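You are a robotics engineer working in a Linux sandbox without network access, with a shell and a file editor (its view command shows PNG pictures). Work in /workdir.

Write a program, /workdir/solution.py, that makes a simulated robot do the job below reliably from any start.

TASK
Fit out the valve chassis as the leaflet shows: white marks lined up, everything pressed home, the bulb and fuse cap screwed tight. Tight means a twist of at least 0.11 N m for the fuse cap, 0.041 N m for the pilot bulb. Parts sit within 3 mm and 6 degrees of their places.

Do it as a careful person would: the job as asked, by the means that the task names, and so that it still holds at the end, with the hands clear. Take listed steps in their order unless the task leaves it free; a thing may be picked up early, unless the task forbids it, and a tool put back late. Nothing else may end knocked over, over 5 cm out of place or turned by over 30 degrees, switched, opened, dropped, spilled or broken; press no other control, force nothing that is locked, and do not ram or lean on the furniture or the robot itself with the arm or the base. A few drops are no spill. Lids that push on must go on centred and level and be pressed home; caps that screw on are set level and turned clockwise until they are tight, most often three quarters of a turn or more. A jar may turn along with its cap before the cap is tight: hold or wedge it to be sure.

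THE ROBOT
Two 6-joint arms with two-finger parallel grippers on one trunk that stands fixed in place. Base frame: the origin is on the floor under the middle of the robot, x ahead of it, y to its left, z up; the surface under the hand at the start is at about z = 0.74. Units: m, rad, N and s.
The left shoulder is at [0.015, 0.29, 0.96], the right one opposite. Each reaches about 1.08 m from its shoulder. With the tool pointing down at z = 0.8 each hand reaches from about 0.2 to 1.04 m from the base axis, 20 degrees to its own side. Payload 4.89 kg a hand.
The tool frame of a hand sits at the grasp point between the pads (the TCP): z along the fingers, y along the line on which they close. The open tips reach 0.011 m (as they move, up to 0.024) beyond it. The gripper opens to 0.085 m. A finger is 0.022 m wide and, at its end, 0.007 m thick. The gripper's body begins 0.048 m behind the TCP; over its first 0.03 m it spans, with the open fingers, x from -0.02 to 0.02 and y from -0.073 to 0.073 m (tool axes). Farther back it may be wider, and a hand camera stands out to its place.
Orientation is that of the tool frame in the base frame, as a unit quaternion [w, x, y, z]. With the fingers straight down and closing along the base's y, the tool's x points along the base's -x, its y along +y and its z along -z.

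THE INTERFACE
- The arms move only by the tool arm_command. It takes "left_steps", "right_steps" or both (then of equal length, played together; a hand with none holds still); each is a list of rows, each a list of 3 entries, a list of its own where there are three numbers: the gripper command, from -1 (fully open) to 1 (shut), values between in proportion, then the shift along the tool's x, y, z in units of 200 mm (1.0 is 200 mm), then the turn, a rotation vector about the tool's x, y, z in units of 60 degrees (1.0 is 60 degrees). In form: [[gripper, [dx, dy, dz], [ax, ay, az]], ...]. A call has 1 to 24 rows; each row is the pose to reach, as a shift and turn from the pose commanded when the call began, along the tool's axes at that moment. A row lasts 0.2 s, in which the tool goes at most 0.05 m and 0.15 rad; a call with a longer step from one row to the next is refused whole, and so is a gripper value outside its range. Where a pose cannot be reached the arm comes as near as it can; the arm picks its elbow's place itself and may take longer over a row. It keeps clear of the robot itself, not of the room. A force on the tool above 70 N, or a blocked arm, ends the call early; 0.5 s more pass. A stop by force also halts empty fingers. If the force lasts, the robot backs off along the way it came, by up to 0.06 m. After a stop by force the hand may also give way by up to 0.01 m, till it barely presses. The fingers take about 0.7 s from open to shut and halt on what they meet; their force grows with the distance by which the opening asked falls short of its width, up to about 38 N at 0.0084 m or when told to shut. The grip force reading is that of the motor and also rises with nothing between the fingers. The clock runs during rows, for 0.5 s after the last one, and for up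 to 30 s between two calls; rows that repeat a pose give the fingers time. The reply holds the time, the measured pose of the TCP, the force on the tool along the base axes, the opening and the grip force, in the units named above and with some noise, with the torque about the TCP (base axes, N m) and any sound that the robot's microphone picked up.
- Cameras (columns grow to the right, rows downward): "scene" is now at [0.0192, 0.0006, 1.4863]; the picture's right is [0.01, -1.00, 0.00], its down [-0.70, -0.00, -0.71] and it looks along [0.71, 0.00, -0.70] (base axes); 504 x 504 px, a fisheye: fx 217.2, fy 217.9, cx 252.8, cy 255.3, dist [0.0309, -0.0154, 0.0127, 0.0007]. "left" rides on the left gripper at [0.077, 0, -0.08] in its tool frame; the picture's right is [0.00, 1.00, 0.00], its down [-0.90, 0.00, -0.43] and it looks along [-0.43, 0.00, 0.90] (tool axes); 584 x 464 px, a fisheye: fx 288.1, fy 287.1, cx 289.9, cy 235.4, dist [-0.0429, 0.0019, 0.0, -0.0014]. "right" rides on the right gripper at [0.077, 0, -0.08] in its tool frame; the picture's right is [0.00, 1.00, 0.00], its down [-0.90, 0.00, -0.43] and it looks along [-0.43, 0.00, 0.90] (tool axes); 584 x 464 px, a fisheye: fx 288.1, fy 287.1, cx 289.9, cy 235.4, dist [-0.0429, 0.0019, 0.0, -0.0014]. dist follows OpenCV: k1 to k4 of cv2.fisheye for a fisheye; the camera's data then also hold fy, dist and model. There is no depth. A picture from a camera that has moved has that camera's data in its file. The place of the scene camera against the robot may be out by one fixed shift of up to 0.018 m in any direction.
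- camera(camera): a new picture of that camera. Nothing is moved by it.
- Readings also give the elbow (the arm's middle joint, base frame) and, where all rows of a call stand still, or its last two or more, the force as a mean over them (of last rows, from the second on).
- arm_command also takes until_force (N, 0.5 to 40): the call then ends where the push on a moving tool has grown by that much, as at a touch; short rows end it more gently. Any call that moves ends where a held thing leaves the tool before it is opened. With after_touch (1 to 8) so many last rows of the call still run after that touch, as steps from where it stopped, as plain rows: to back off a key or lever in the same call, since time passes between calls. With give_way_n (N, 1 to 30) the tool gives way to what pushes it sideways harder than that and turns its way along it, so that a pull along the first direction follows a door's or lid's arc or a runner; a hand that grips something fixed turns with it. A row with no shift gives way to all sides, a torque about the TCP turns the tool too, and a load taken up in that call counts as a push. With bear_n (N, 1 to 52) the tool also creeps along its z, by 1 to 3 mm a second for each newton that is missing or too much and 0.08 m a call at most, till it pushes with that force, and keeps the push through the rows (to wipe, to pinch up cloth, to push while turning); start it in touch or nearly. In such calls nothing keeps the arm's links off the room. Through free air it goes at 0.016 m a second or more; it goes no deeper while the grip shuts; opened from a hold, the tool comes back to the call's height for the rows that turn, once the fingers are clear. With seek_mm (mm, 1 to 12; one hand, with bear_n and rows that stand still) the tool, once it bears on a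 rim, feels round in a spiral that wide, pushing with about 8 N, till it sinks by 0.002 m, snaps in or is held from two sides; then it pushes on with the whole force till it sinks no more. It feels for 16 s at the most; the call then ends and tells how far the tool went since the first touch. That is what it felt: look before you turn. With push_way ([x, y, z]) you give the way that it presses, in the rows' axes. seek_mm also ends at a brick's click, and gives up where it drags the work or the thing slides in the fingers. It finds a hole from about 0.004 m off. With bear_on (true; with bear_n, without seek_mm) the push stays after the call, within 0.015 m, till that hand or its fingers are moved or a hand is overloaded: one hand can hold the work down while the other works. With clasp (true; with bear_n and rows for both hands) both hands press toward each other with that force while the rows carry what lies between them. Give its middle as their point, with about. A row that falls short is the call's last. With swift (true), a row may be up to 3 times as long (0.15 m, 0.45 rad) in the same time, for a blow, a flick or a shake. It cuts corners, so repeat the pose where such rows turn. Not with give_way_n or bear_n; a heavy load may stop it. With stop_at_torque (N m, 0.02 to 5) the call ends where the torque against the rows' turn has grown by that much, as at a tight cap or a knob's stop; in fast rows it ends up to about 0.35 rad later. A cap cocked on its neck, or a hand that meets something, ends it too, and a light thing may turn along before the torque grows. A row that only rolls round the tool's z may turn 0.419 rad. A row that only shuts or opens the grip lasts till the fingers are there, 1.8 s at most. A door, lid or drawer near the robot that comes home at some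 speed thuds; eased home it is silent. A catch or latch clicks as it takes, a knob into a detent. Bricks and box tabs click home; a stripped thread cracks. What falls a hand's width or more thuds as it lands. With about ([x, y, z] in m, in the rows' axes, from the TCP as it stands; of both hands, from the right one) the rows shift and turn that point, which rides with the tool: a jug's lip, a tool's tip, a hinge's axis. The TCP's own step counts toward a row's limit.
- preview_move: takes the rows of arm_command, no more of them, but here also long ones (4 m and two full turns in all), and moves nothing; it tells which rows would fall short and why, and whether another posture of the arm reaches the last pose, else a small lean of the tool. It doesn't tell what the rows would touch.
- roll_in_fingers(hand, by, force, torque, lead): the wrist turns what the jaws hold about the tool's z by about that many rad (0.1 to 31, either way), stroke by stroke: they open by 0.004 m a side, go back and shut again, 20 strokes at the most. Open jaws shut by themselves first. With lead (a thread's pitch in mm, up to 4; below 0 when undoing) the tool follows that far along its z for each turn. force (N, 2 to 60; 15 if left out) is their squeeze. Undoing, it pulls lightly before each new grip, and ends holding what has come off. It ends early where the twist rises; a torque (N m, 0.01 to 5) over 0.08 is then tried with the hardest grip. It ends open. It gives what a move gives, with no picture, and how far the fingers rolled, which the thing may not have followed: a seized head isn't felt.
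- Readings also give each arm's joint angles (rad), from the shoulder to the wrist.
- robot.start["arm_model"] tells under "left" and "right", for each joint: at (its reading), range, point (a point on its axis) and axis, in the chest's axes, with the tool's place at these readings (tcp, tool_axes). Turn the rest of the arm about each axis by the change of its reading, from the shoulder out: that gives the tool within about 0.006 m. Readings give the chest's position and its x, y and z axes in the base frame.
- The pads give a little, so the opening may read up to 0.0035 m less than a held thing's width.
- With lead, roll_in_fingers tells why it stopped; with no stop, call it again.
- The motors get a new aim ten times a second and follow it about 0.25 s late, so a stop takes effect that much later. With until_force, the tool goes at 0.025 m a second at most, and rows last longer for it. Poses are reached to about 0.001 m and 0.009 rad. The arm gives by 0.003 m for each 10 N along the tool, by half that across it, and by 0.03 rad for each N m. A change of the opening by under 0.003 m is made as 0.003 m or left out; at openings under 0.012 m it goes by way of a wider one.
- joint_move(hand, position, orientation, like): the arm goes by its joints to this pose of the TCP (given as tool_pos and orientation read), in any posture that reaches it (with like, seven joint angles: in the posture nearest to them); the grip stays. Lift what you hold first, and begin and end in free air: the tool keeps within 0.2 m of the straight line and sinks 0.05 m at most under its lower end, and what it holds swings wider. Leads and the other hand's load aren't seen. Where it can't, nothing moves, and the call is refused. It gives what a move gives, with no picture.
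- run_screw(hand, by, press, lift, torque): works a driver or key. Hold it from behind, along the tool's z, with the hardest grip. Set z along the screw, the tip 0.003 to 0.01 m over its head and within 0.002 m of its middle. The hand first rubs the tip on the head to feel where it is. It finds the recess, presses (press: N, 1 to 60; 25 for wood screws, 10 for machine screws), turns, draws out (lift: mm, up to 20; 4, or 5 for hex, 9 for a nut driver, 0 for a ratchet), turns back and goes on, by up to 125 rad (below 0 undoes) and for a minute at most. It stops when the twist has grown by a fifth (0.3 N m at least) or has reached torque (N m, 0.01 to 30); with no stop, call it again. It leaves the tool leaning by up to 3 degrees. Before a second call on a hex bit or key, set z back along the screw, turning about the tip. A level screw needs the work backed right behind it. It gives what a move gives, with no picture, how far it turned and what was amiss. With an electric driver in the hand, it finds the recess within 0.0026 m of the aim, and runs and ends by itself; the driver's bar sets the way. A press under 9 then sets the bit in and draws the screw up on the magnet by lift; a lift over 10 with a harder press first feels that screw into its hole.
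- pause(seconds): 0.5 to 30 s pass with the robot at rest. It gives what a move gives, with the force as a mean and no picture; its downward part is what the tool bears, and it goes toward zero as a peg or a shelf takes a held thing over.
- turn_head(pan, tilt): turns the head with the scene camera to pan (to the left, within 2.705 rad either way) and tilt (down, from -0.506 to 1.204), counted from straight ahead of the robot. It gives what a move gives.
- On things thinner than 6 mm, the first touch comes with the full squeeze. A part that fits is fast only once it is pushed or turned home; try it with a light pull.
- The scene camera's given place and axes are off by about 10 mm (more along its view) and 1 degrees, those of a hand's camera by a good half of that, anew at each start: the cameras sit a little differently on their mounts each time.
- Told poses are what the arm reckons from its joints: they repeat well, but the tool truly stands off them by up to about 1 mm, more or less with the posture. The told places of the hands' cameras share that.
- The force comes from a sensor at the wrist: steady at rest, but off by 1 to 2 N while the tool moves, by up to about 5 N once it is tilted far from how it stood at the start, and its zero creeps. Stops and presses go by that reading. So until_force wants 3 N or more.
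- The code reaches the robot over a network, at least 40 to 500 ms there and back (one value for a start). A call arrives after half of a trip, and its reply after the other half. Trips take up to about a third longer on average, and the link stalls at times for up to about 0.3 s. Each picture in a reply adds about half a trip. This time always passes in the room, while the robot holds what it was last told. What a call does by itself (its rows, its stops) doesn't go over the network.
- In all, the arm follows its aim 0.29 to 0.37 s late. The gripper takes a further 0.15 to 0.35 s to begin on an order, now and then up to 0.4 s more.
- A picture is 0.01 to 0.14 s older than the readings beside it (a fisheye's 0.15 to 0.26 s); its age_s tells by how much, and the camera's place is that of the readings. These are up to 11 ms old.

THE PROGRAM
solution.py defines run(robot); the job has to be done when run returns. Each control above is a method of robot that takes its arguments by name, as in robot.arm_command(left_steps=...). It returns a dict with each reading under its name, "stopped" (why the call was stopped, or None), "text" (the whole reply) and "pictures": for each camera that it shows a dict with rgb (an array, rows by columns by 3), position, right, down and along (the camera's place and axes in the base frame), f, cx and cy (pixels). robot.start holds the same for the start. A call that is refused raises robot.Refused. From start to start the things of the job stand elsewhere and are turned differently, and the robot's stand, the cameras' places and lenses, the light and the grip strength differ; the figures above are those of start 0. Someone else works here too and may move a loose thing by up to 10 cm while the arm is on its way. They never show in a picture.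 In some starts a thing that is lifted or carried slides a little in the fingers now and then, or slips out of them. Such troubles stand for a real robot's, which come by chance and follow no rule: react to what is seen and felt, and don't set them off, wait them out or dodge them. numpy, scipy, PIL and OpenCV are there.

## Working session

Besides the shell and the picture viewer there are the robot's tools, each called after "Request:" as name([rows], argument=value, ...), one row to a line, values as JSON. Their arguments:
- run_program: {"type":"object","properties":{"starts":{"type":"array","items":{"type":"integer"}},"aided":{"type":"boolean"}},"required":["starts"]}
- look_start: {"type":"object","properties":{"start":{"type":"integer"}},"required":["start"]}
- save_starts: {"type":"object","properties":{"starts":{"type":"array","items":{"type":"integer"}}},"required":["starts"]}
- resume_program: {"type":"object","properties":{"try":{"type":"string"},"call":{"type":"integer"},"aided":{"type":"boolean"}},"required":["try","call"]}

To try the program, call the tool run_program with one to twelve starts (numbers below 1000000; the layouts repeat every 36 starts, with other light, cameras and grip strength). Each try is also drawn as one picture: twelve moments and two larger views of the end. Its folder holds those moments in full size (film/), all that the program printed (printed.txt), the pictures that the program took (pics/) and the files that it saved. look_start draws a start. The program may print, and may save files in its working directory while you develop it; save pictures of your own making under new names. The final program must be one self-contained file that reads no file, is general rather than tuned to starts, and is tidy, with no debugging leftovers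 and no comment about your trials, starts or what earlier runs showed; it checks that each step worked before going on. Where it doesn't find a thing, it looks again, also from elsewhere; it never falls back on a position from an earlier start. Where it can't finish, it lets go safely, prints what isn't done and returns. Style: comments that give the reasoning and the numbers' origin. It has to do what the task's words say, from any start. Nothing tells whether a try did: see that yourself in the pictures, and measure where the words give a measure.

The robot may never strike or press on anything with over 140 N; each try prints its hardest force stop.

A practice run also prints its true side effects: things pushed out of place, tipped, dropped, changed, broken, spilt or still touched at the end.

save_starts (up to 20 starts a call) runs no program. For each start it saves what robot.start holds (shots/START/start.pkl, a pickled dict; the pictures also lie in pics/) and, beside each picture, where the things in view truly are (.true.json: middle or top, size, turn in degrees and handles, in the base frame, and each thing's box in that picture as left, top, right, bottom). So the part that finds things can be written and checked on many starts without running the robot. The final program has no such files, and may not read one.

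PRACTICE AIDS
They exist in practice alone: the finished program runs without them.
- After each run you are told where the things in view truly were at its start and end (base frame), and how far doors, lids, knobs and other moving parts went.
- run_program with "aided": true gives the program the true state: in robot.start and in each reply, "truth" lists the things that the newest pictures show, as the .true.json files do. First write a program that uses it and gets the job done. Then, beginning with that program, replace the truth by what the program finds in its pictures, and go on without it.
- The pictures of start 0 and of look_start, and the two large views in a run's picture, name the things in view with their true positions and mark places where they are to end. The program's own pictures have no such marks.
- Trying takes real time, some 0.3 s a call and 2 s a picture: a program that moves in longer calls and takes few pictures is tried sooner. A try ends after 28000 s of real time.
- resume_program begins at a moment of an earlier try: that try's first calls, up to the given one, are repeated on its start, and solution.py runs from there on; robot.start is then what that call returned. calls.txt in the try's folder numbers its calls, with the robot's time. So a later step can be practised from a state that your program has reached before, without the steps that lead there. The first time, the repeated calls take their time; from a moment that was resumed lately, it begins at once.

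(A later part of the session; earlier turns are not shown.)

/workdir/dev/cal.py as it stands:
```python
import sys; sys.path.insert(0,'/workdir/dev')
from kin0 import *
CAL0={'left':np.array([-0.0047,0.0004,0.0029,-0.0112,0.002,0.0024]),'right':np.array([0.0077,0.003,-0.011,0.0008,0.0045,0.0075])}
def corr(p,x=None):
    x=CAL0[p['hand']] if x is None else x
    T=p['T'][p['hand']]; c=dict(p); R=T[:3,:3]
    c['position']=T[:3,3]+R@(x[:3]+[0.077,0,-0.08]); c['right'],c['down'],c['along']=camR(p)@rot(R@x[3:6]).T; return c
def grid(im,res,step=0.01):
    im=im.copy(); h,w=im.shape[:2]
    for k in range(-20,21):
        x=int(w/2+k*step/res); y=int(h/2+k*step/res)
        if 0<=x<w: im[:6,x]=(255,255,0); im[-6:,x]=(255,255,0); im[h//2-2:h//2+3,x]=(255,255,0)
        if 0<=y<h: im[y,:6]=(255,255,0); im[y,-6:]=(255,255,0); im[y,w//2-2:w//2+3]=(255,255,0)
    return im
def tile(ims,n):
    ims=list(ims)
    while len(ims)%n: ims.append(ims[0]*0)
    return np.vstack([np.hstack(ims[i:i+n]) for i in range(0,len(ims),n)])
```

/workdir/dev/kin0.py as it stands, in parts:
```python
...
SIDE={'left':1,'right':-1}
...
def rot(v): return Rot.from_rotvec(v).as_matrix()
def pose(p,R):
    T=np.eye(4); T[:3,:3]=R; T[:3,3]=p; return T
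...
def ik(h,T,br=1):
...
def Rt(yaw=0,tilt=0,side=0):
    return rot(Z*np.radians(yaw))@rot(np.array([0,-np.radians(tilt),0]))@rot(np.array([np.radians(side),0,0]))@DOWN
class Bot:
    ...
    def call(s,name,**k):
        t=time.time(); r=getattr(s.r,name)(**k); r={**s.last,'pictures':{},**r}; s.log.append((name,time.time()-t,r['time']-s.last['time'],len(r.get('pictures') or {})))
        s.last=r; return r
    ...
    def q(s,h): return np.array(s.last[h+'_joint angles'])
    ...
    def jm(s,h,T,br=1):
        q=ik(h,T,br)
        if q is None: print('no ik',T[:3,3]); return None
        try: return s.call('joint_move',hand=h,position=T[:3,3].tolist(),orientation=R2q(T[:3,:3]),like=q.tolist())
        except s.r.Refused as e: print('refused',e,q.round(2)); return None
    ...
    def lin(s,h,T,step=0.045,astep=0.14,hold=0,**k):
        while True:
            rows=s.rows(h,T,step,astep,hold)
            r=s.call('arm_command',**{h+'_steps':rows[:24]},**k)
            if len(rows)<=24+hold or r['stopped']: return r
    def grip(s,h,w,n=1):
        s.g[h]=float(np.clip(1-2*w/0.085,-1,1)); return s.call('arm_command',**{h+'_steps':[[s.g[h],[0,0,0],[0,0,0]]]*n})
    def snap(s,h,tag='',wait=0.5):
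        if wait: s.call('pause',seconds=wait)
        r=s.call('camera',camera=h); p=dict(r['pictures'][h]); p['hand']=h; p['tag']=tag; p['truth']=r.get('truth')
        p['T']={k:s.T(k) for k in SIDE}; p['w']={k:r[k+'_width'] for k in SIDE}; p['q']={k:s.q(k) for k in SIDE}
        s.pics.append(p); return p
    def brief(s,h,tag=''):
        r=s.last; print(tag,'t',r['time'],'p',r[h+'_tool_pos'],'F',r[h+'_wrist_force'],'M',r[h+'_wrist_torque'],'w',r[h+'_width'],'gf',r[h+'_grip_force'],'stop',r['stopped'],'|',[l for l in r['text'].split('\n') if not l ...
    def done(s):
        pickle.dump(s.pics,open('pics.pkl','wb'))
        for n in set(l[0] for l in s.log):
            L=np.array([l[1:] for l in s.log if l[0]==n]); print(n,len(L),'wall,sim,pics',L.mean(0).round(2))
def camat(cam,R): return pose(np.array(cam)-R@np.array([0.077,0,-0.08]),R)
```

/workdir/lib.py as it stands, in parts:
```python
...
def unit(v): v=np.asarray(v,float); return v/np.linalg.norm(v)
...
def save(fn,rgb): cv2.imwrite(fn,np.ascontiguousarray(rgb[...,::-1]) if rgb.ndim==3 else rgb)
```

View /workdir/tmp/a.png

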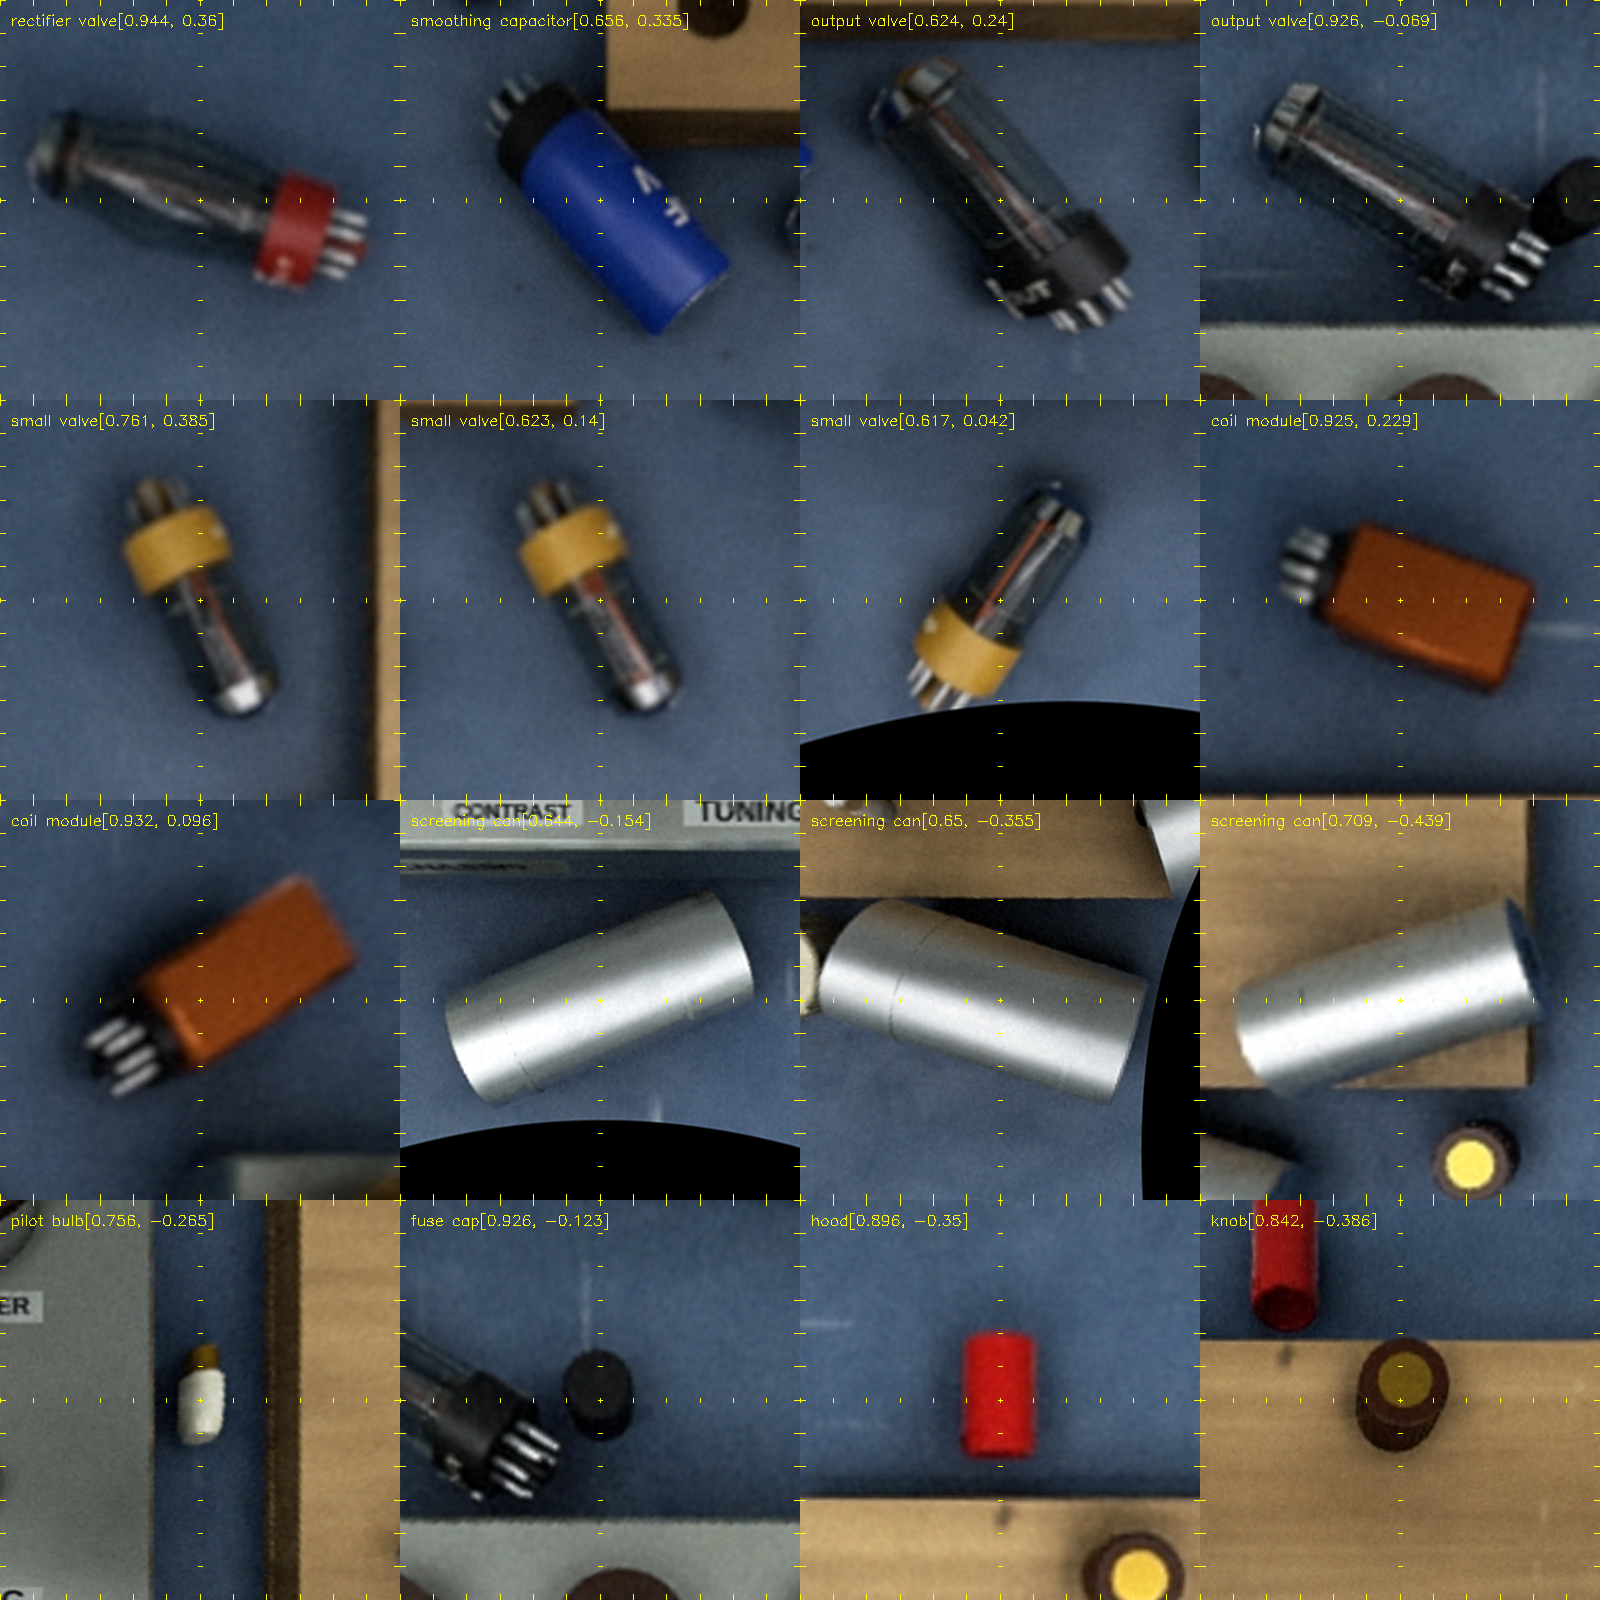

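```bash
cd /workdir; cat >> dev/kin0.py <<'EOF'
def tipreach(w): return 0.011+np.sqrt(0.0575**2-(0.037-(0.085-w)/2)**2)-0.044
def frame(z,x):
    z=unit(z); x=unit(np.array(x,float)-z*(z@x)); return np.array([x,np.cross(z,x),z]).T
def shift(T,d): return T@pose(d,np.eye(3))
def up(T,dz): T=T.copy(); T[2,3]+=dz; return T
def roll(T,a): return T@pose([0,0,0],rot(Z*np.radians(a)))
def lookat(cam,target,xh):
    al=unit(np.array(target)-cam); M=frame(al,xh); L=frame([-0.4307,0,0.9025],[1,0,0]); return camat(cam,M@L.T)
def pick(b,h,c,ang,off,w,zt=0.742,tilt=0):
    a=np.array([np.cos(np.radians(ang)),np.sin(np.radians(ang)),0]); R=frame(-Z,-a); p=np.array([c[0],c[1],zt+tipreach(w)])+a*off
    T=pose(p,R); b.jm(h,up(T,0.12)); b.grip(h,w+0.016); b.lin(h,up(T,0.02)); b.lin(h,T,step=0.01); b.brief(h,'down'); b.grip(h,0); b.brief(h,'shut')
    b.lin(h,up(T,0.12),step=0.03); b.brief(h,'lifted'); return c[2]-p[2]
EOF
cat > solution.py <<'EOF'
import sys; sys.path.insert(0,'/workdir/dev')
from cal import *
def run(robot):
    b=Bot(robot)
    dz=-pick(b,'left',[0.623,0.14,0.7545],-160,-0.016,0.029)
    b.snap('left','held')
    H=np.array([0.64,0.0,0.95]); RA=frame([0,-1,-1],[0,1,-1]); TA=pose(H,RA)
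    b.jm('left',TA); print(b.q('left')); b.snap('left','held')
    TA=b.T('left'); a=-TA[:3,0]; g=(TA@[0,0,dz,1])[:3]; top=g+a*0.054
    for d,r in ((0.10,0),(0.06,0),(0.03,0),(0.03,60),(0.03,120),(0.03,180),(0.03,-90),(0.03,90),(-0.003,90),(-0.003,45),(-0.003,0)):
        T=roll(pose(top+a*d,frame(-a,[-1,0,0])),r)
        if d==0.10: b.jm('right',T)
        else: b.lin('right',T,hold=1)
        print(d,r,(b.T('right')[:3,3]-T[:3,3]).round(4),np.degrees(Rot.from_matrix(b.T('right')[:3,:3].T@T[:3,:3]).as_rotvec()).round(1)); b.brief('right'); b.snap('right','app',0)
    b.done()
EOF
```

```text
(no output)
```

Request:
run_program(starts=[0], aided=true)

```text
start 0: the program ran to its end; ended at 43 s after 33 calls; force stops 0; side effects: wj small is still touched; picture: runs/007_start0/film.png
truly, at the start (base frame, m): valve chassis middle [0.783, -0.07, 0.787], turned -90.0 degrees; long fuse middle [0.707, -0.318, 0.76], turned -90.0 degrees; rectifier valve middle [0.944, 0.36, 0.758], turned 177.0 degrees; smoothing capacitor middle [0.656, 0.335, 0.755], turned 133.0 degrees; output valve middle [0.624, 0.24, 0.755], turned 124.0 degrees; output valve middle [0.926, -0.069, 0.755], turned 142.0 degrees; small valve middle [0.761, 0.385, 0.754], turned -72.0 degrees; small valve middle [0.623, 0.14, 0.754], turned -70.0 degrees; small valve middle [0.617, 0.042, 0.754], turned 48.0 degrees; coil module middle [0.925, 0.229, 0.756], turned 70.0 degrees; coil module middle [0.932, 0.096, 0.756], turned 123.0 degrees; screening can middle [0.644, -0.154, 0.759], turned -68.0 degrees; screening can middle [0.65, -0.355, 0.759], turned 72.0 degrees; screening can middle [0.709, -0.439, 0.775], turned -14.0 degrees; pilot bulb middle [0.756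, -0.265, 0.746], turned -2.0 degrees; fuse cap middle [0.926, -0.123, 0.75], turned -156.0 degrees
truly, at the end (base frame, m): valve chassis middle [0.783, -0.07, 0.787], turned -90.0 degrees; smoothing capacitor middle [0.656, 0.335, 0.755], turned 133.0 degrees; output valve middle [0.624, 0.24, 0.755], turned 124.0 degrees; output valve middle [0.926, -0.069, 0.755], turned 142.0 degrees; small valve middle [0.761, 0.385, 0.754], turned -72.0 degrees; small valve middle [0.641, -0.02, 0.952], turned 69.0 degrees; small valve middle [0.617, 0.042, 0.754], turned 48.0 degrees; coil module middle [0.925, 0.229, 0.756], turned 70.0 degrees; screening can middle [0.644, -0.154, 0.759], turned -68.0 degrees; screening can middle [0.65, -0.355, 0.759], turned 72.0 degrees; screening can middle [0.709, -0.439, 0.775], turned -14.0 degrees; pilot bulb middle [0.756, -0.265, 0.746], turned -2.0 degrees; fuse cap middle [0.926, -0.123, 0.75], turned -156.0 degrees; bulb hood middle [0.896, -0.35, 0.75], turned 179.0 degrees; small knob middle [0.842, -0.386, 0.765], turned 154.0 degrees; small knob middle [0.656, -0.455, 0.749], turned -3.0 degrees
.03 0 [ 0.0003  0.0003 -0.0001] [ 0.1  0.  -0. ]
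 t 23.0 p [0.641, -0.0673, 1.0008] F [-1.2, -3.3, 1.3] M [0.23, -0.07, -0.11] w 0.0853 gf 0.1 stop None | ["right joints allow a turn about the tool's z of: [2.967, -3.142]"]
0.03 60 [ 0.0001 -0.0002 -0.    ] [-0.2  0.1 -0.1]
 t 26.0 p [0.6408, -0.0678, 1.0009] F [-1.5, -3.0, 1.2] M [0.21, -0.08, -0.14] w 0.0853 gf 0.1 stop None | ["right joints allow a turn about the tool's z of: [1.92, -4.189]"]
0.03 120 [ 0.0001 -0.0002 -0.0002] [0.  0.1 0.2]
 t 29.0 p [0.6408, -0.0678, 1.0007] F [-1.0, -2.9, 1.9] M [0.13, -0.03, -0.12] w 0.0853 gf 0.0 stop None | ["right joints allow a turn about the tool's z of: [0.873, -5.236]"]
0.03 180 [ 0.0002 -0.0012  0.0005] [-0.1  0.4 10.5]
 t 31.6 p [0.6409, -0.0688, 1.0014] F [-1.8, -3.0, 1.0] M [0.24, -0.12, -0.2] w 0.0853 gf 0.1 stop None | ['right hand out of reach, approached as far as the arm can: row 7 (row 7: joint 6 at its end (1 is at the shoulder); short by 0.001 m and 0.052 rad)', "right joints allow a turn about the tool's z of: [0.0, -6.109]"]
0.03 -90 [ 0.0002 -0.0023  0.0005] [ 0.2  0.4 99.9]
 t 33.0 p [0.6409, -0.0699, 1.0014] F [-1.7, -3.3, 1.4] M [0.23, -0.11, -0.19] w 0.0853 gf 0.1 stop None | ['right hand out of reach, approached as far as the arm can: row 1 (row 1: joint 6 at its end (1 is at the shoulder); short by 0.001 m and 0.122 rad)', "right joints allow a turn about the tool's z of: [0.0, -6.109]"]
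0.03 90 [-0.0001 -0.0004  0.0001] [-0.1 -0.  -0. ]
 t 36.3 p [0.6406, -0.068, 1.001] F [-0.9, -3.6, 1.5] M [0.25, -0.02, -0.09] w 0.0853 gf 0.1 stop None | ["right joints allow a turn about the tool's z of: [1.396, -4.712]"]
-0.003 90 [-0.0007  0.0001 -0.    ] [-0.2 -0.1 -0. ]
 t 37.9 p [0.6399, -0.0441, 0.9776] F [-1.5, -3.6, 1.9] M [0.23, -0.12, -0.16] w 0.0853 gf 0.0 stop None | ["right joints allow a turn about the tool's z of: [1.222, -4.712]"]
-0.003 45 [0.0002 0.0002 0.0002] [0.3 0.1 0.1]
 t 40.5 p [0.6408, -0.044, 0.9778] F [-1.1, -3.5, 1.3] M [0.26, -0.04, -0.1] w 0.0853 gf 0.0 stop None | ["right joints allow a turn about the tool's z of: [2.094, -4.014]"]
-0.003 0 [ 0.0002  0.0002 -0.    ] [-0.  -0.4 -0.1]
 t 43.0 p [0.6408, -0.044, 0.9776] F [-1.1, -3.6, 1.6] M [0.24, -0.05, -0.12] w 0.0853 gf 0.1 stop None | ["right joints allow a turn about the tool's z of: [2.793, -3.142]"]
joint_move 3 wall,sim,pics [2.21 3.17 0.  ]
arm_command 15 wall,sim,pics [1.49 2.07 0.  ]
pause 2 wall,sim,pics [1.06 1.2  0.  ]
camera 13 wall,sim,pics [0.84 0.   1.  ]
```

```bash
cd /workdir; head -4 runs/007_start0/printed.txt | cut -c1-200; python3 -c "
import sys; sys.path.insert(0,'dev')
from cal import *
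P=pickle.load(open('runs/007_start0/pics.pkl','rb'))
z=lambda p: cv2.resize(p['rgb'][::-1,::-1][60:360,130:430],None,fx=1.8,fy=1.8,interpolation=cv2.INTER_CUBIC)
save('tmp/a.png',tile([z(P[i]) for i in (0,2,4,5,6,7,9,10,12)],3))
"
```

```text
down t 8.8 p [0.638, 0.1453, 0.7657] F [-0.5, -0.2, 0.8] M [0.03, -0.06, 0.01] w 0.0452 gf 0.1 stop None | ["left joints allow a turn about the tool's z of: [0.349, -5.585]"]
shut t 10.4 p [0.638, 0.1453, 0.7661] F [0.0, 0.0, 0.4] M [-0.02, 0.02, 0.0] w 0.0288 gf 37.7 stop None | ["left joints allow a turn about the tool's z of: [0.349, -5.585]"]
lifted t 12.1 p [0.6376, 0.1452, 0.8855] F [-0.4, -0.6, -0.3] M [0.09, -0.04, 0.0] w 0.0288 gf 37.3 stop None | ["left joints allow a turn about the tool's z of: [0.349, -5.585]"]
[ 0.192  0.496  0.     1.707  2.395  0.806 -1.299]
```

View /workdir/tmp/a.png

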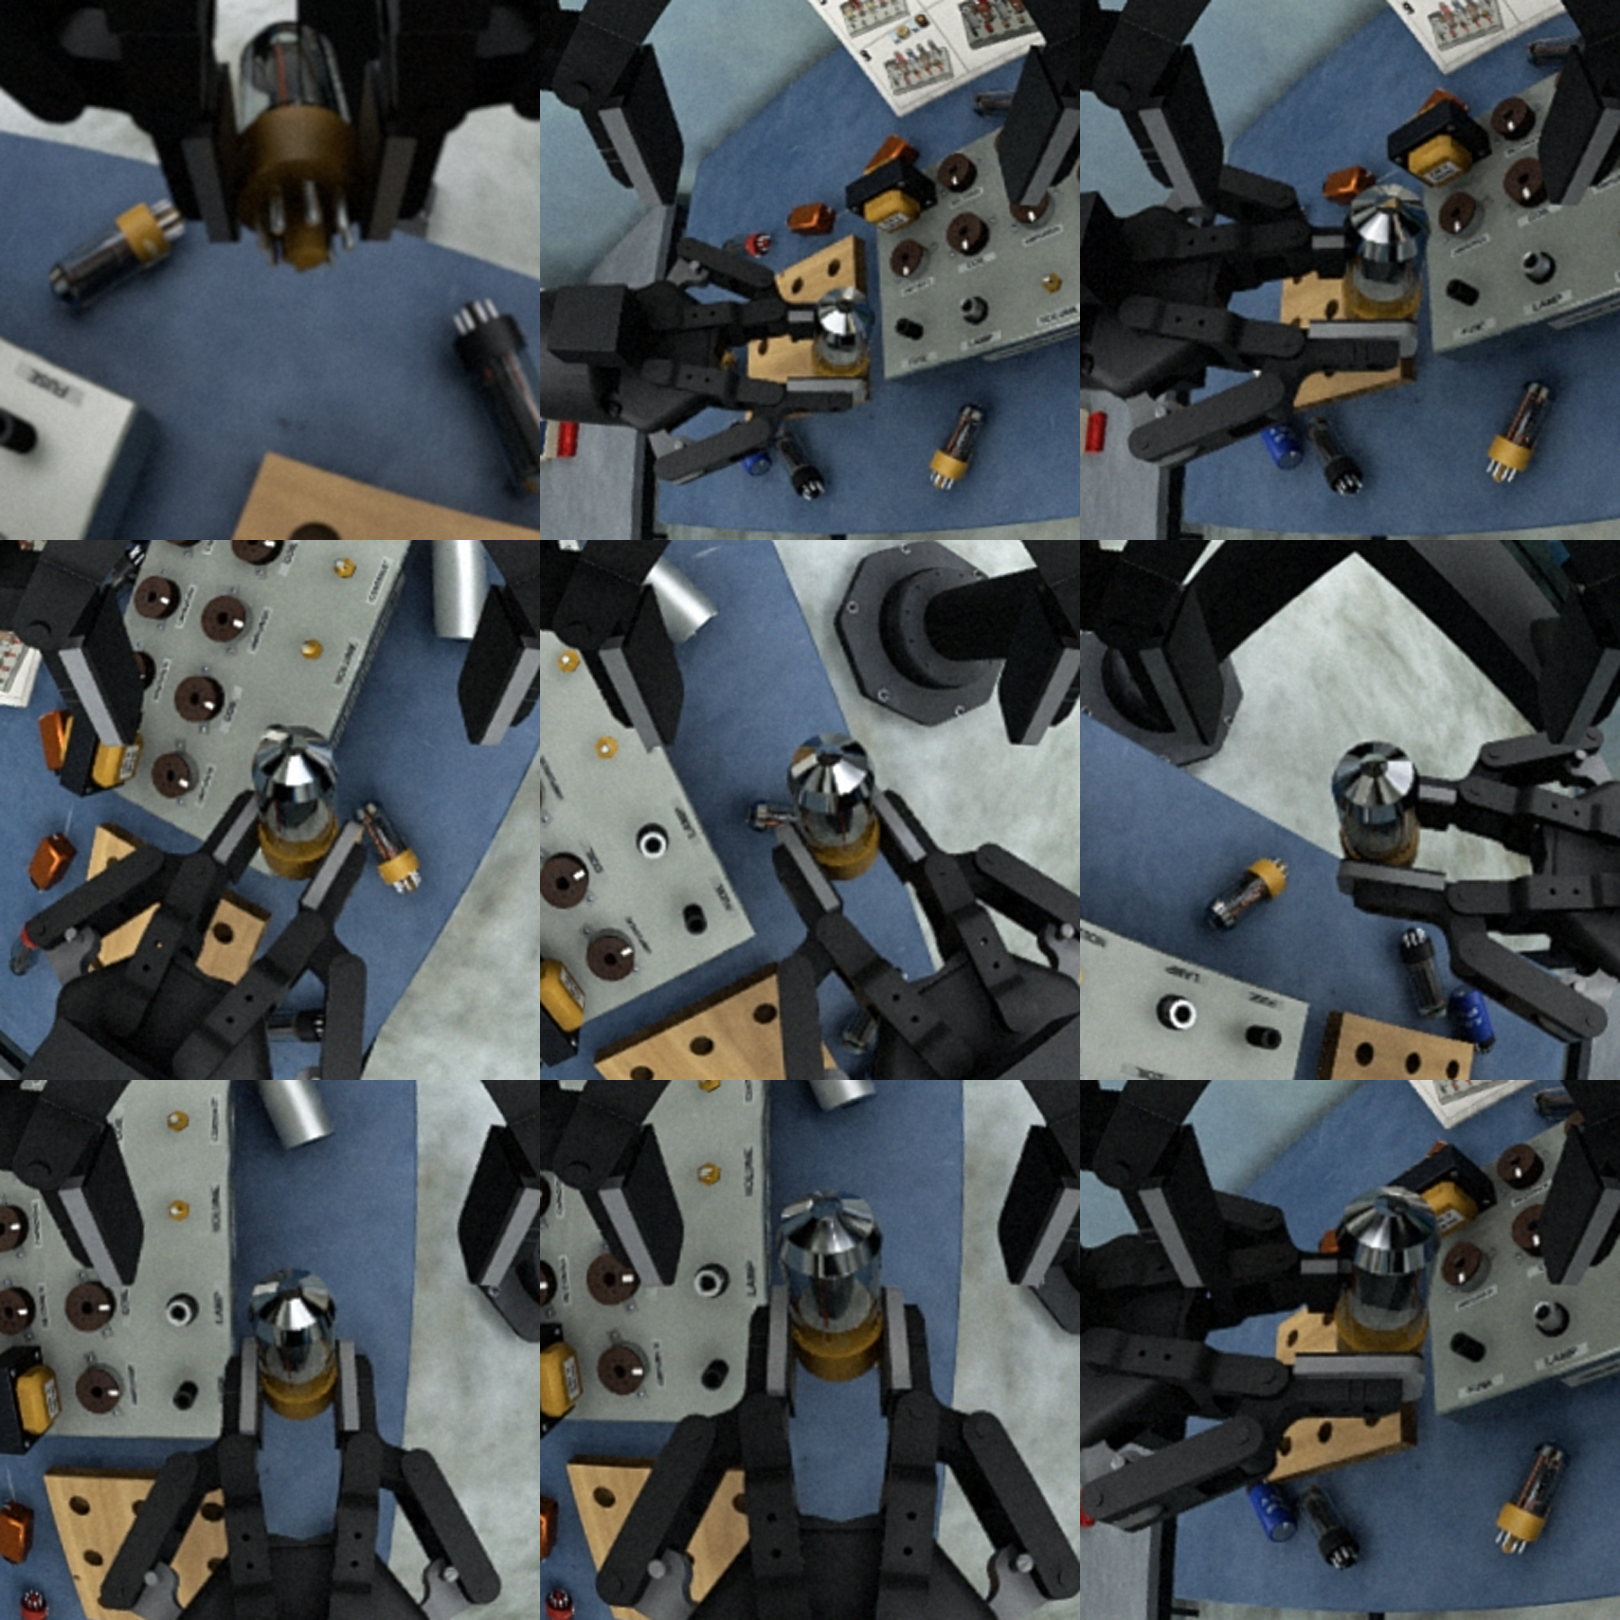

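```bash
cd /workdir; cat >> dev/kin0.py <<'EOF'
def handover(b,A,B,dz,dtop,w,beta,depth=0.003,rollB=None,H=(0.64,0.0,0.95)):
    s=SIDE[A]; a=unit([0,-s,1]); RA=rot(a*np.radians(beta))@frame([0,-s,-1],-a)
    b.jm(A,pose(H,RA)); TA=b.T(A); a=-TA[:3,0]; top=(TA@[0,0,dz,1])[:3]+a*dtop
    T=pose(top-a*depth,frame(-a,TA[:3,1]))
    if rollB is not None: T=roll(T,rollB)
    print('qB',ik(B,T).round(2))
    b.jm(B,shift(T,[0,0,-0.12])); b.grip(B,w+0.02); b.lin(B,shift(T,[0,0,-0.03])); b.lin(B,T,step=0.015,hold=1); b.brief(B,'B at'); b.grip(B,0); b.brief(B,'B shut'); b.brief(A,'A')
    b.grip(A,0.06); b.lin(A,shift(b.T(A),[0,0,-0.08])); b.brief(B,'alone')
def probe(b,h,T,down,f=6,tag=''):
    b.lin(h,T,hold=1); b.lin(h,up(T,-down),step=0.003,until_force=f); b.brief(h,tag); z=b.T(h)[2,3]; b.lin(h,T); return z
EOF
cat > solution.py <<'EOF'
import sys; sys.path.insert(0,'/workdir/dev')
from cal import *
def run(robot):
    b=Bot(robot)
    dz=-pick(b,'left',[0.623,0.14,0.7545],-160,-0.016,0.029)
    handover(b,'left','right',dz,0.054,0.025,30)
    b.snap('right','own',0)
    b.lin('left',shift(b.T('left'),[0,0,-0.1])); b.grip('left',0.085)
    b.jm('right',pose([0.62,-0.03,0.99],Rt(0)))
    c=np.array([0.62,-0.03,0.99-0.06])
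    T=lookat(c+[0,0.19,0.0],c+[0,0,0.02],[0,0,-1]); print(ik('left',T)); b.jm('left',T)
    b.lin('left',lookat(c+[0,0.135,0.0],c+[0,0,0.02],[0,0,-1]),hold=2); b.brief('left')
    for y in (0,-45,-90,-135,90):
        b.lin('right',pose([0.62,-0.03,0.99],Rt(y)),hold=1) if y!=90 else (b.lin('right',pose([0.62,-0.03,0.99],Rt(0))),b.lin('right',pose([0.62,-0.03,0.99],Rt(90)),hold=1))
        b.snap('left','side',0)
    b.lin('left',shift(b.T('left'),[0,0,-0.1])); b.jm('left',pose([0.5,0.42,1.0],Rt()))
    S=np.array([0.783,-0.07,0.7945]); z0=S[2]+0.073+0.004
    b.jm('right',pose([S[0],S[1],z0+0.04],Rt())); b.lin('right',pose([S[0],S[1],z0+0.01],Rt()),hold=2); b.snap('right','above',0)
    for dx,dy,yaw in ((0,0.005,0),(0,0.003,0),(0,0.002,0),(0,-0.002,0),(0,0.001,0),(0,0,40),(0,0,20),(0,0,12),(0,0,-12),(0,0,6),(0,0,0)):
        z=probe(b,'right',pose([S[0]+dx,S[1]+dy,z0],Rt(yaw)),0.02,4,str((dx,dy,yaw))); print('   depth',round(z0-0.004-z,4))
    b.done()
EOF
```

```text
(no output)
```

Request:
run_program(starts=[0], aided=true)

```text
start 0: the program ran to its end; ended at 113 s after 69 calls; force stops 0; side effects: wj small is still touched; picture: runs/008_start0/film.png
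truly, at the start (base frame, m): valve chassis middle [0.783, -0.07, 0.787], turned -90.0 degrees; long fuse middle [0.707, -0.318, 0.76], turned -90.0 degrees; rectifier valve middle [0.944, 0.36, 0.758], turned 177.0 degrees; smoothing capacitor middle [0.656, 0.335, 0.755], turned 133.0 degrees; output valve middle [0.624, 0.24, 0.755], turned 124.0 degrees; output valve middle [0.926, -0.069, 0.755], turned 142.0 degrees; small valve middle [0.761, 0.385, 0.754], turned -72.0 degrees; small valve middle [0.623, 0.14, 0.754], turned -70.0 degrees; small valve middle [0.617, 0.042, 0.754], turned 48.0 degrees; coil module middle [0.925, 0.229, 0.756], turned 70.0 degrees; coil module middle [0.932, 0.096, 0.756], turned 123.0 degrees; screening can middle [0.644, -0.154, 0.759], turned -68.0 degrees; screening can middle [0.65, -0.355, 0.759], turned 72.0 degrees; screening can middle [0.709, -0.439, 0.775], turned -14.0 degrees; pilot bulb middle [0.756, -0.265, 0.746], turned -2.0 degrees; fuse cap middle [0.926, -0.123, 0.75], turned -156.0 degrees
truly, at the end (base frame, m): valve chassis middle [0.783, -0.07, 0.787], turned -90.0 degrees; long fuse middle [0.707, -0.318, 0.76], turned -90.0 degrees; rectifier valve middle [0.944, 0.36, 0.758], turned 177.0 degrees; smoothing capacitor middle [0.656, 0.335, 0.755], turned 133.0 degrees; output valve middle [0.624, 0.24, 0.755], turned 124.0 degrees; output valve middle [0.926, -0.069, 0.755], turned 142.0 degrees; small valve middle [0.761, 0.385, 0.754], turned -72.0 degrees; small valve middle [0.78, -0.07, 0.836], turned -105.0 degrees; small valve middle [0.617, 0.042, 0.754], turned 48.0 degrees; coil module middle [0.925, 0.229, 0.756], turned 70.0 degrees; coil module middle [0.932, 0.096, 0.756],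 turned 123.0 degrees; screening can middle [0.644, -0.154, 0.759], turned -68.0 degrees; screening can middle [0.65, -0.355, 0.759], turned 72.0 degrees; screening can middle [0.709, -0.439, 0.775], turned -14.0 degrees; pilot bulb middle [0.756, -0.265, 0.746], turned -2.0 degrees; fuse cap middle [0.926, -0.123, 0.75], turned -156.0 degrees
ar along as the tool got | ["right joints allow a turn about the tool's z of: [2.967, -2.967]", "stopped in row 5 (right hand): the force on the tool changed by as much as was asked; the commanded pose now lies on the row's line, as far along as the tool got"]
   depth 0.0035
(0, 0, 12) t 99.1 p [0.7839, -0.0696, 0.864] F [-0.5, -0.4, 0.2] M [0.17, -0.12, 0.01] w 0.0256 gf 37.4 stop stopped in row 5 (right hand): the force on the tool changed by as much as was asked; the commanded pose now lies on the row's line, as far along as the tool got | ["right joints allow a turn about the tool's z of: [2.967, -3.142]", "stopped in row 5 (right hand): the force on the tool changed by as much as was asked; the commanded pose now lies on the row's line, as far along as the tool got"]
   depth 0.0035
(0, 0, -12) t 103.6 p [0.7835, -0.0704, 0.8663] F [-0.7, 0.0, 0.7] M [0.05, -0.17, 0.02] w 0.0256 gf 38.3 stop stopped in row 5 (right hand): the force on the tool changed by as much as was asked; the commanded pose now lies on the row's line, as far along as the tool got | ["right joints allow a turn about the tool's z of: [2.443, -3.491]", "stopped in row 5 (right hand): the force on the tool changed by as much as was asked; the commanded pose now lies on the row's line, as far along as the tool got"]
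   depth 0.0012
(0, 0, 6) t 108.0 p [0.7828, -0.0701, 0.8667] F [0.1, -0.4, 0.5] M [0.07, 0.02, 0.02] w 0.0256 gf 37.3 stop stopped in row 5 (right hand): the force on the tool changed by as much as was asked; the commanded pose now lies on the row's line, as far along as the tool got | ["right joints allow a turn about the tool's z of: [2.793, -3.142]", "stopped in row 5 (right hand): the force on the tool changed by as much as was asked; the commanded pose now lies on the row's line, as far along as the tool got"]
   depth 0.0008
(0, 0, 0) t 112.0 p [0.7828, -0.0697, 0.8669] F [-0.7, -1.1, 1.0] M [0.17, -0.1, 0.03] w 0.0256 gf 38.0 stop stopped in row 4 (right hand): the force on the tool changed by as much as was asked; the commanded pose now lies on the row's line, as far along as the tool got | ["right joints allow a turn about the tool's z of: [2.618, -3.316]", "stopped in row 4 (right hand): the force on the tool changed by as much as was asked; the commanded pose now lies on the row's line, as far along as the tool got"]
   depth 0.0006
camera 7 wall,sim,pics [0.94 0.   1.  ]
joint_move 7 wall,sim,pics [2.8  3.19 0.  ]
arm_command 55 wall,sim,pics [1.6  1.65 0.  ]
```

```bash
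cd /workdir; python3 - <<'EOF'
s=open('dev/kin0.py').read()
s=s.replace("""'stop',r['stopped'],'|',[l for l in r['text'].split('\\n') if not l.startswith(('time','left_','right_','chest','head pan'))])""","""'stop',(r['stopped'] or '')[:70],'|',[l for l in r['text'].split('\\n') if not l.startswith(('time','left_','right_','chest','head pan','stopped in')) and 'joints allow' not in l])""")
open('dev/kin0.py','w').write(s)
EOF
cut -c1-125 runs/008_start0/printed.txt; python3 -c "
import sys; sys.path.insert(0,'dev')
from cal import *
P=pickle.load(open('runs/008_start0/pics.pkl','rb'))
z=lambda p: cv2.resize(p['rgb'][::-1,::-1][40:340,140:440],None,fx=1.8,fy=1.8,interpolation=cv2.INTER_CUBIC)
z2=lambda p: cv2.resize(p['rgb'][100:400,140:440],None,fx=1.8,fy=1.8,interpolation=cv2.INTER_CUBIC)
save('tmp/a.png',tile([z(P[0]),z(P[6])]+[z(P[i]) for i in (1,2,3,5)],3))
"
```

```text
down t 8.9 p [0.6381, 0.1452, 0.7656] F [0.1, 0.2, 0.7] M [-0.04, 0.02, 0.01] w 0.0452 gf 0.1 stop None | ["left joints allow
shut t 10.7 p [0.6381, 0.1452, 0.7657] F [0.0, 0.1, 1.1] M [-0.03, 0.01, 0.02] w 0.0284 gf 37.2 stop None | ["left joints all
lifted t 12.6 p [0.6377, 0.1453, 0.8861] F [-0.7, -0.4, 0.0] M [0.06, -0.08, 0.0] w 0.0284 gf 38.5 stop None | ["left joints 
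qB [0.12 0.42 0.   1.71 2.25 0.79 2.79]
B at t 24.6 p [0.6447, -0.0432, 0.9787] F [-1.3, -3.1, 1.9] M [0.17, -0.09, -0.13] w 0.0452 gf 0.0 stop None | ["right joints
B shut t 26.9 p [0.6448, -0.0435, 0.9787] F [-0.8, -4.6, 1.9] M [0.22, -0.03, -0.22] w 0.0256 gf 37.8 stop None | ["right joi
A t 26.9 p [0.6393, 0.0004, 0.9501] F [-0.4, -1.4, 1.6] M [0.26, 0.05, 0.15] w 0.0284 gf 37.7 stop None | ["right joints allo
alone t 29.8 p [0.6446, -0.0431, 0.9787] F [-1.2, -3.3, 1.4] M [0.23, -0.06, -0.13] w 0.0256 gf 37.8 stop None | ["left joint
[-1.78333594e-03  4.60899370e-01  0.00000000e+00  1.91827752e+00
  2.37414175e+00  3.40393726e-01 -1.57613795e+00]
 t 40.5 p [0.6197, 0.0055, 0.9796] F [1.8, -2.9, 2.1] M [0.43, 0.06, -0.33] w 0.0853 gf 0.1 stop None | ["left joints allow a
(0, 0.005, 0) t 69.7 p [0.7831, -0.0649, 0.8682] F [-0.6, -0.5, 0.5] M [0.07, -0.1, 0.01] w 0.0256 gf 38.1 stop stopped in ro
   depth -0.0007
(0, 0.003, 0) t 73.5 p [0.7828, -0.0674, 0.8678] F [-0.5, -0.1, 0.2] M [-0.09, -0.22, 0.01] w 0.0256 gf 37.9 stop stopped in 
   depth -0.0003
(0, 0.002, 0) t 77.5 p [0.7836, -0.0682, 0.8669] F [0.3, -0.9, 1.1] M [0.07, -0.09, 0.02] w 0.0256 gf 38.3 stop stopped in ro
   depth 0.0006
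(0, -0.002, 0) t 81.5 p [0.7831, -0.072, 0.868] F [-0.1, -0.2, 1.3] M [0.07, -0.03, 0.03] w 0.0256 gf 38.0 stop stopped in ro
   depth -0.0005
(0, 0.001, 0) t 85.5 p [0.7837, -0.0695, 0.8657] F [0.0, -0.1, 1.2] M [0.03, -0.14, 0.04] w 0.0256 gf 37.6 stop stopped in ro
   depth 0.0018
(0, 0, 40) t 90.2 p [0.7823, -0.0701, 0.8669] F [-0.3, 0.1, 1.0] M [0.07, -0.17, 0.01] w 0.0256 gf 37.5 stop stopped in row 5
   depth 0.0006
(0, 0, 20) t 94.9 p [0.7832, -0.0696, 0.864] F [-0.1, 0.9, 0.0] M [0.06, -0.12, 0.02] w 0.0256 gf 37.7 stop stopped in row 5 
   depth 0.0035
(0, 0, 12) t 99.1 p [0.7839, -0.0696, 0.864] F [-0.5, -0.4, 0.2] M [0.17, -0.12, 0.01] w 0.0256 gf 37.4 stop stopped in row 5
   depth 0.0035
(0, 0, -12) t 103.6 p [0.7835, -0.0704, 0.8663] F [-0.7, 0.0, 0.7] M [0.05, -0.17, 0.02] w 0.0256 gf 38.3 stop stopped in row
   depth 0.0012
(0, 0, 6) t 108.0 p [0.7828, -0.0701, 0.8667] F [0.1, -0.4, 0.5] M [0.07, 0.02, 0.02] w 0.0256 gf 37.3 stop stopped in row 5 
   depth 0.0008
(0, 0, 0) t 112.0 p [0.7828, -0.0697, 0.8669] F [-0.7, -1.1, 1.0] M [0.17, -0.1, 0.03] w 0.0256 gf 38.0 stop stopped in row 4
   depth 0.0006
camera 7 wall,sim,pics [0.94 0.   1.  ]
joint_move 7 wall,sim,pics [2.8  3.19 0.  ]
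arm_command 55 wall,sim,pics [1.6  1.65 0.  ]
```

View /workdir/tmp/a.png

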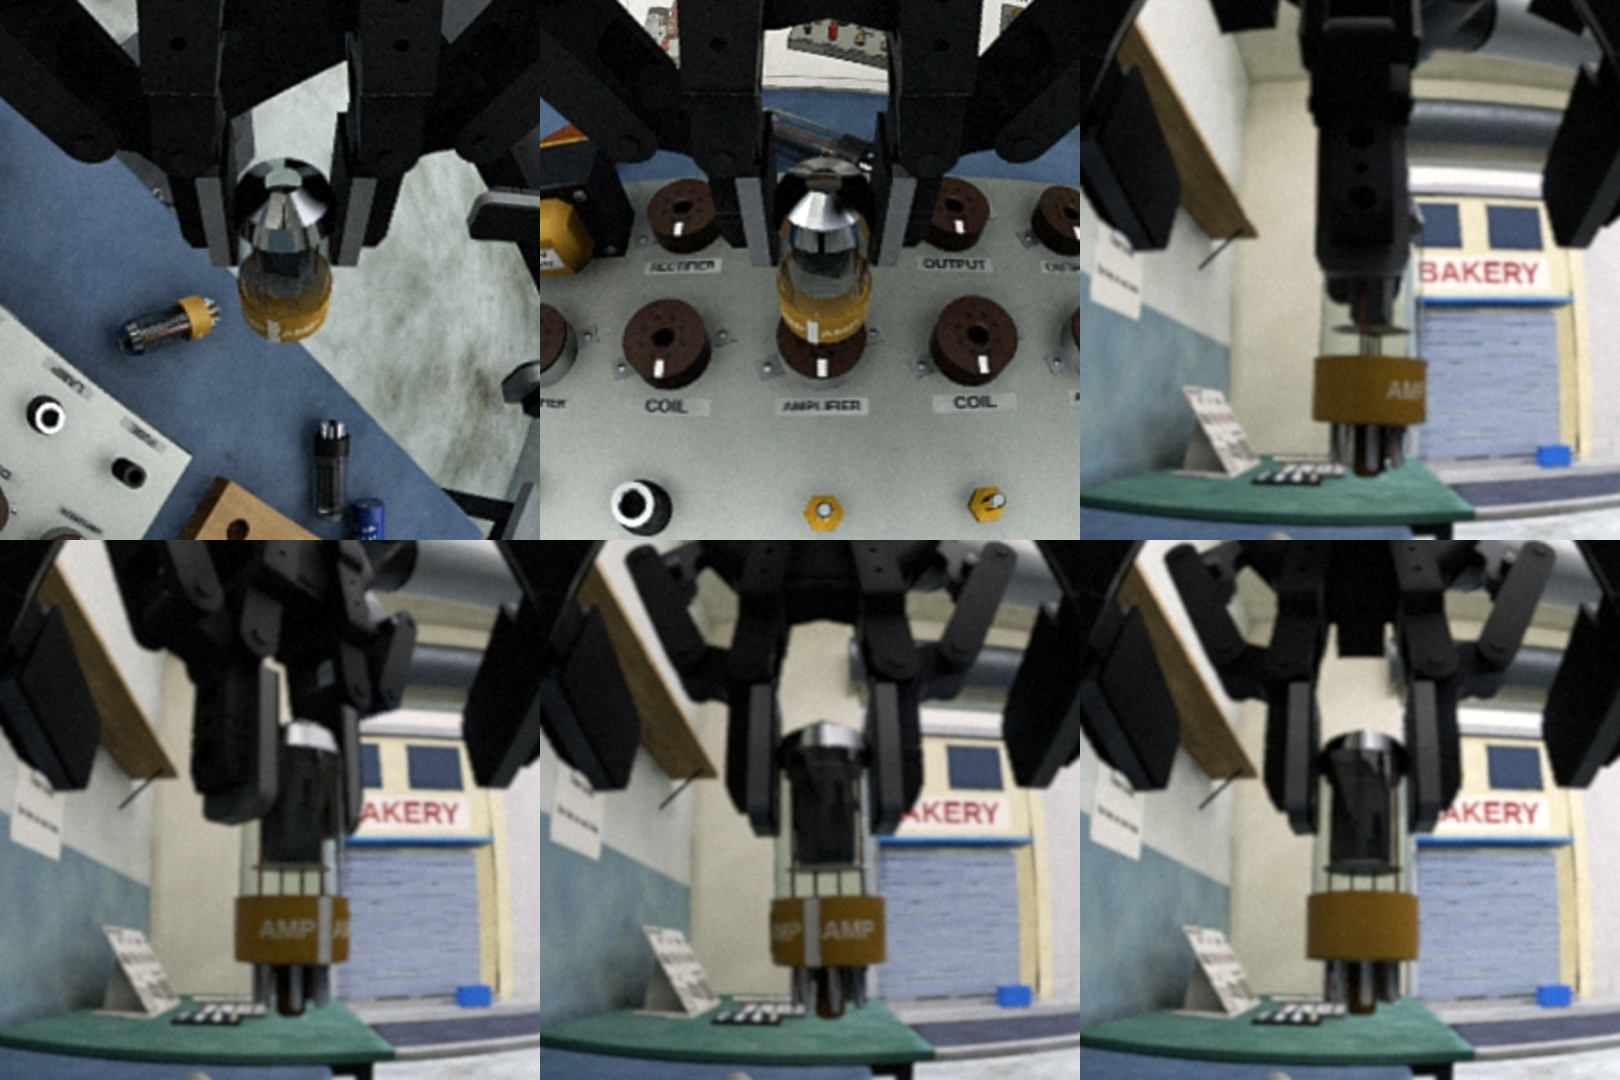

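```bash
cd /workdir; cat > solution.py <<'EOF'
import sys; sys.path.insert(0,'/workdir/dev')
from cal import *
def run(robot):
    b=Bot(robot); b.g['right']=1.0; h='right'
    S=np.array([0.783,-0.07,0.7945]); z0=S[2]+0.073+0.004
    # repeatability of small moves
    for i in range(5):
        b.lin(h,pose([S[0],S[1],z0+0.01*(i%2)],Rt(0)),hold=0); p=b.last['right_tool_pos']; b.call('pause',seconds=0.5); print(p,b.last['right_tool_pos'])
    for dx,dy,yaw in ((0.0027,0,15),(0.0027,0.001,15),(0.0017,0,15),(0.0027,0,25),(0.0027,0,45)):
        z=probe(b,'right',pose([S[0]+dx,S[1]+dy,z0],Rt(yaw)),0.02,4,str((dx,dy,yaw))); print('   depth',round(z0-0.004-z,4))
    T=pose([S[0],S[1]+0.002,z0],Rt(15)); b.lin(h,T,hold=1); b.lin(h,up(T,-0.02),step=0.003,until_force=4); b.brief(h,'touch')
    r=b.call('arm_command',right_steps=[[1,[0,0,0],[0,0,0]]]*2,bear_n=25,seek_mm=5); b.brief(h,'seek')
    b.snap(h,'seated',0)
    r=b.call('arm_command',right_steps=[[1,[0,0,0],[0,0,0]]]*6,bear_n=45); b.brief(h,'bear')
    b.lin(h,up(b.T(h),0.006),step=0.002,until_force=4); b.brief(h,'pull')
    b.grip(h,0.04); b.brief(h,'open'); b.lin(h,up(b.T(h),0.05),hold=1); b.snap(h,'after',0); print([t for t in b.last['truth'] if t['name']=='small valve'])
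    b.done()
EOF
```

```text
(no output)
```

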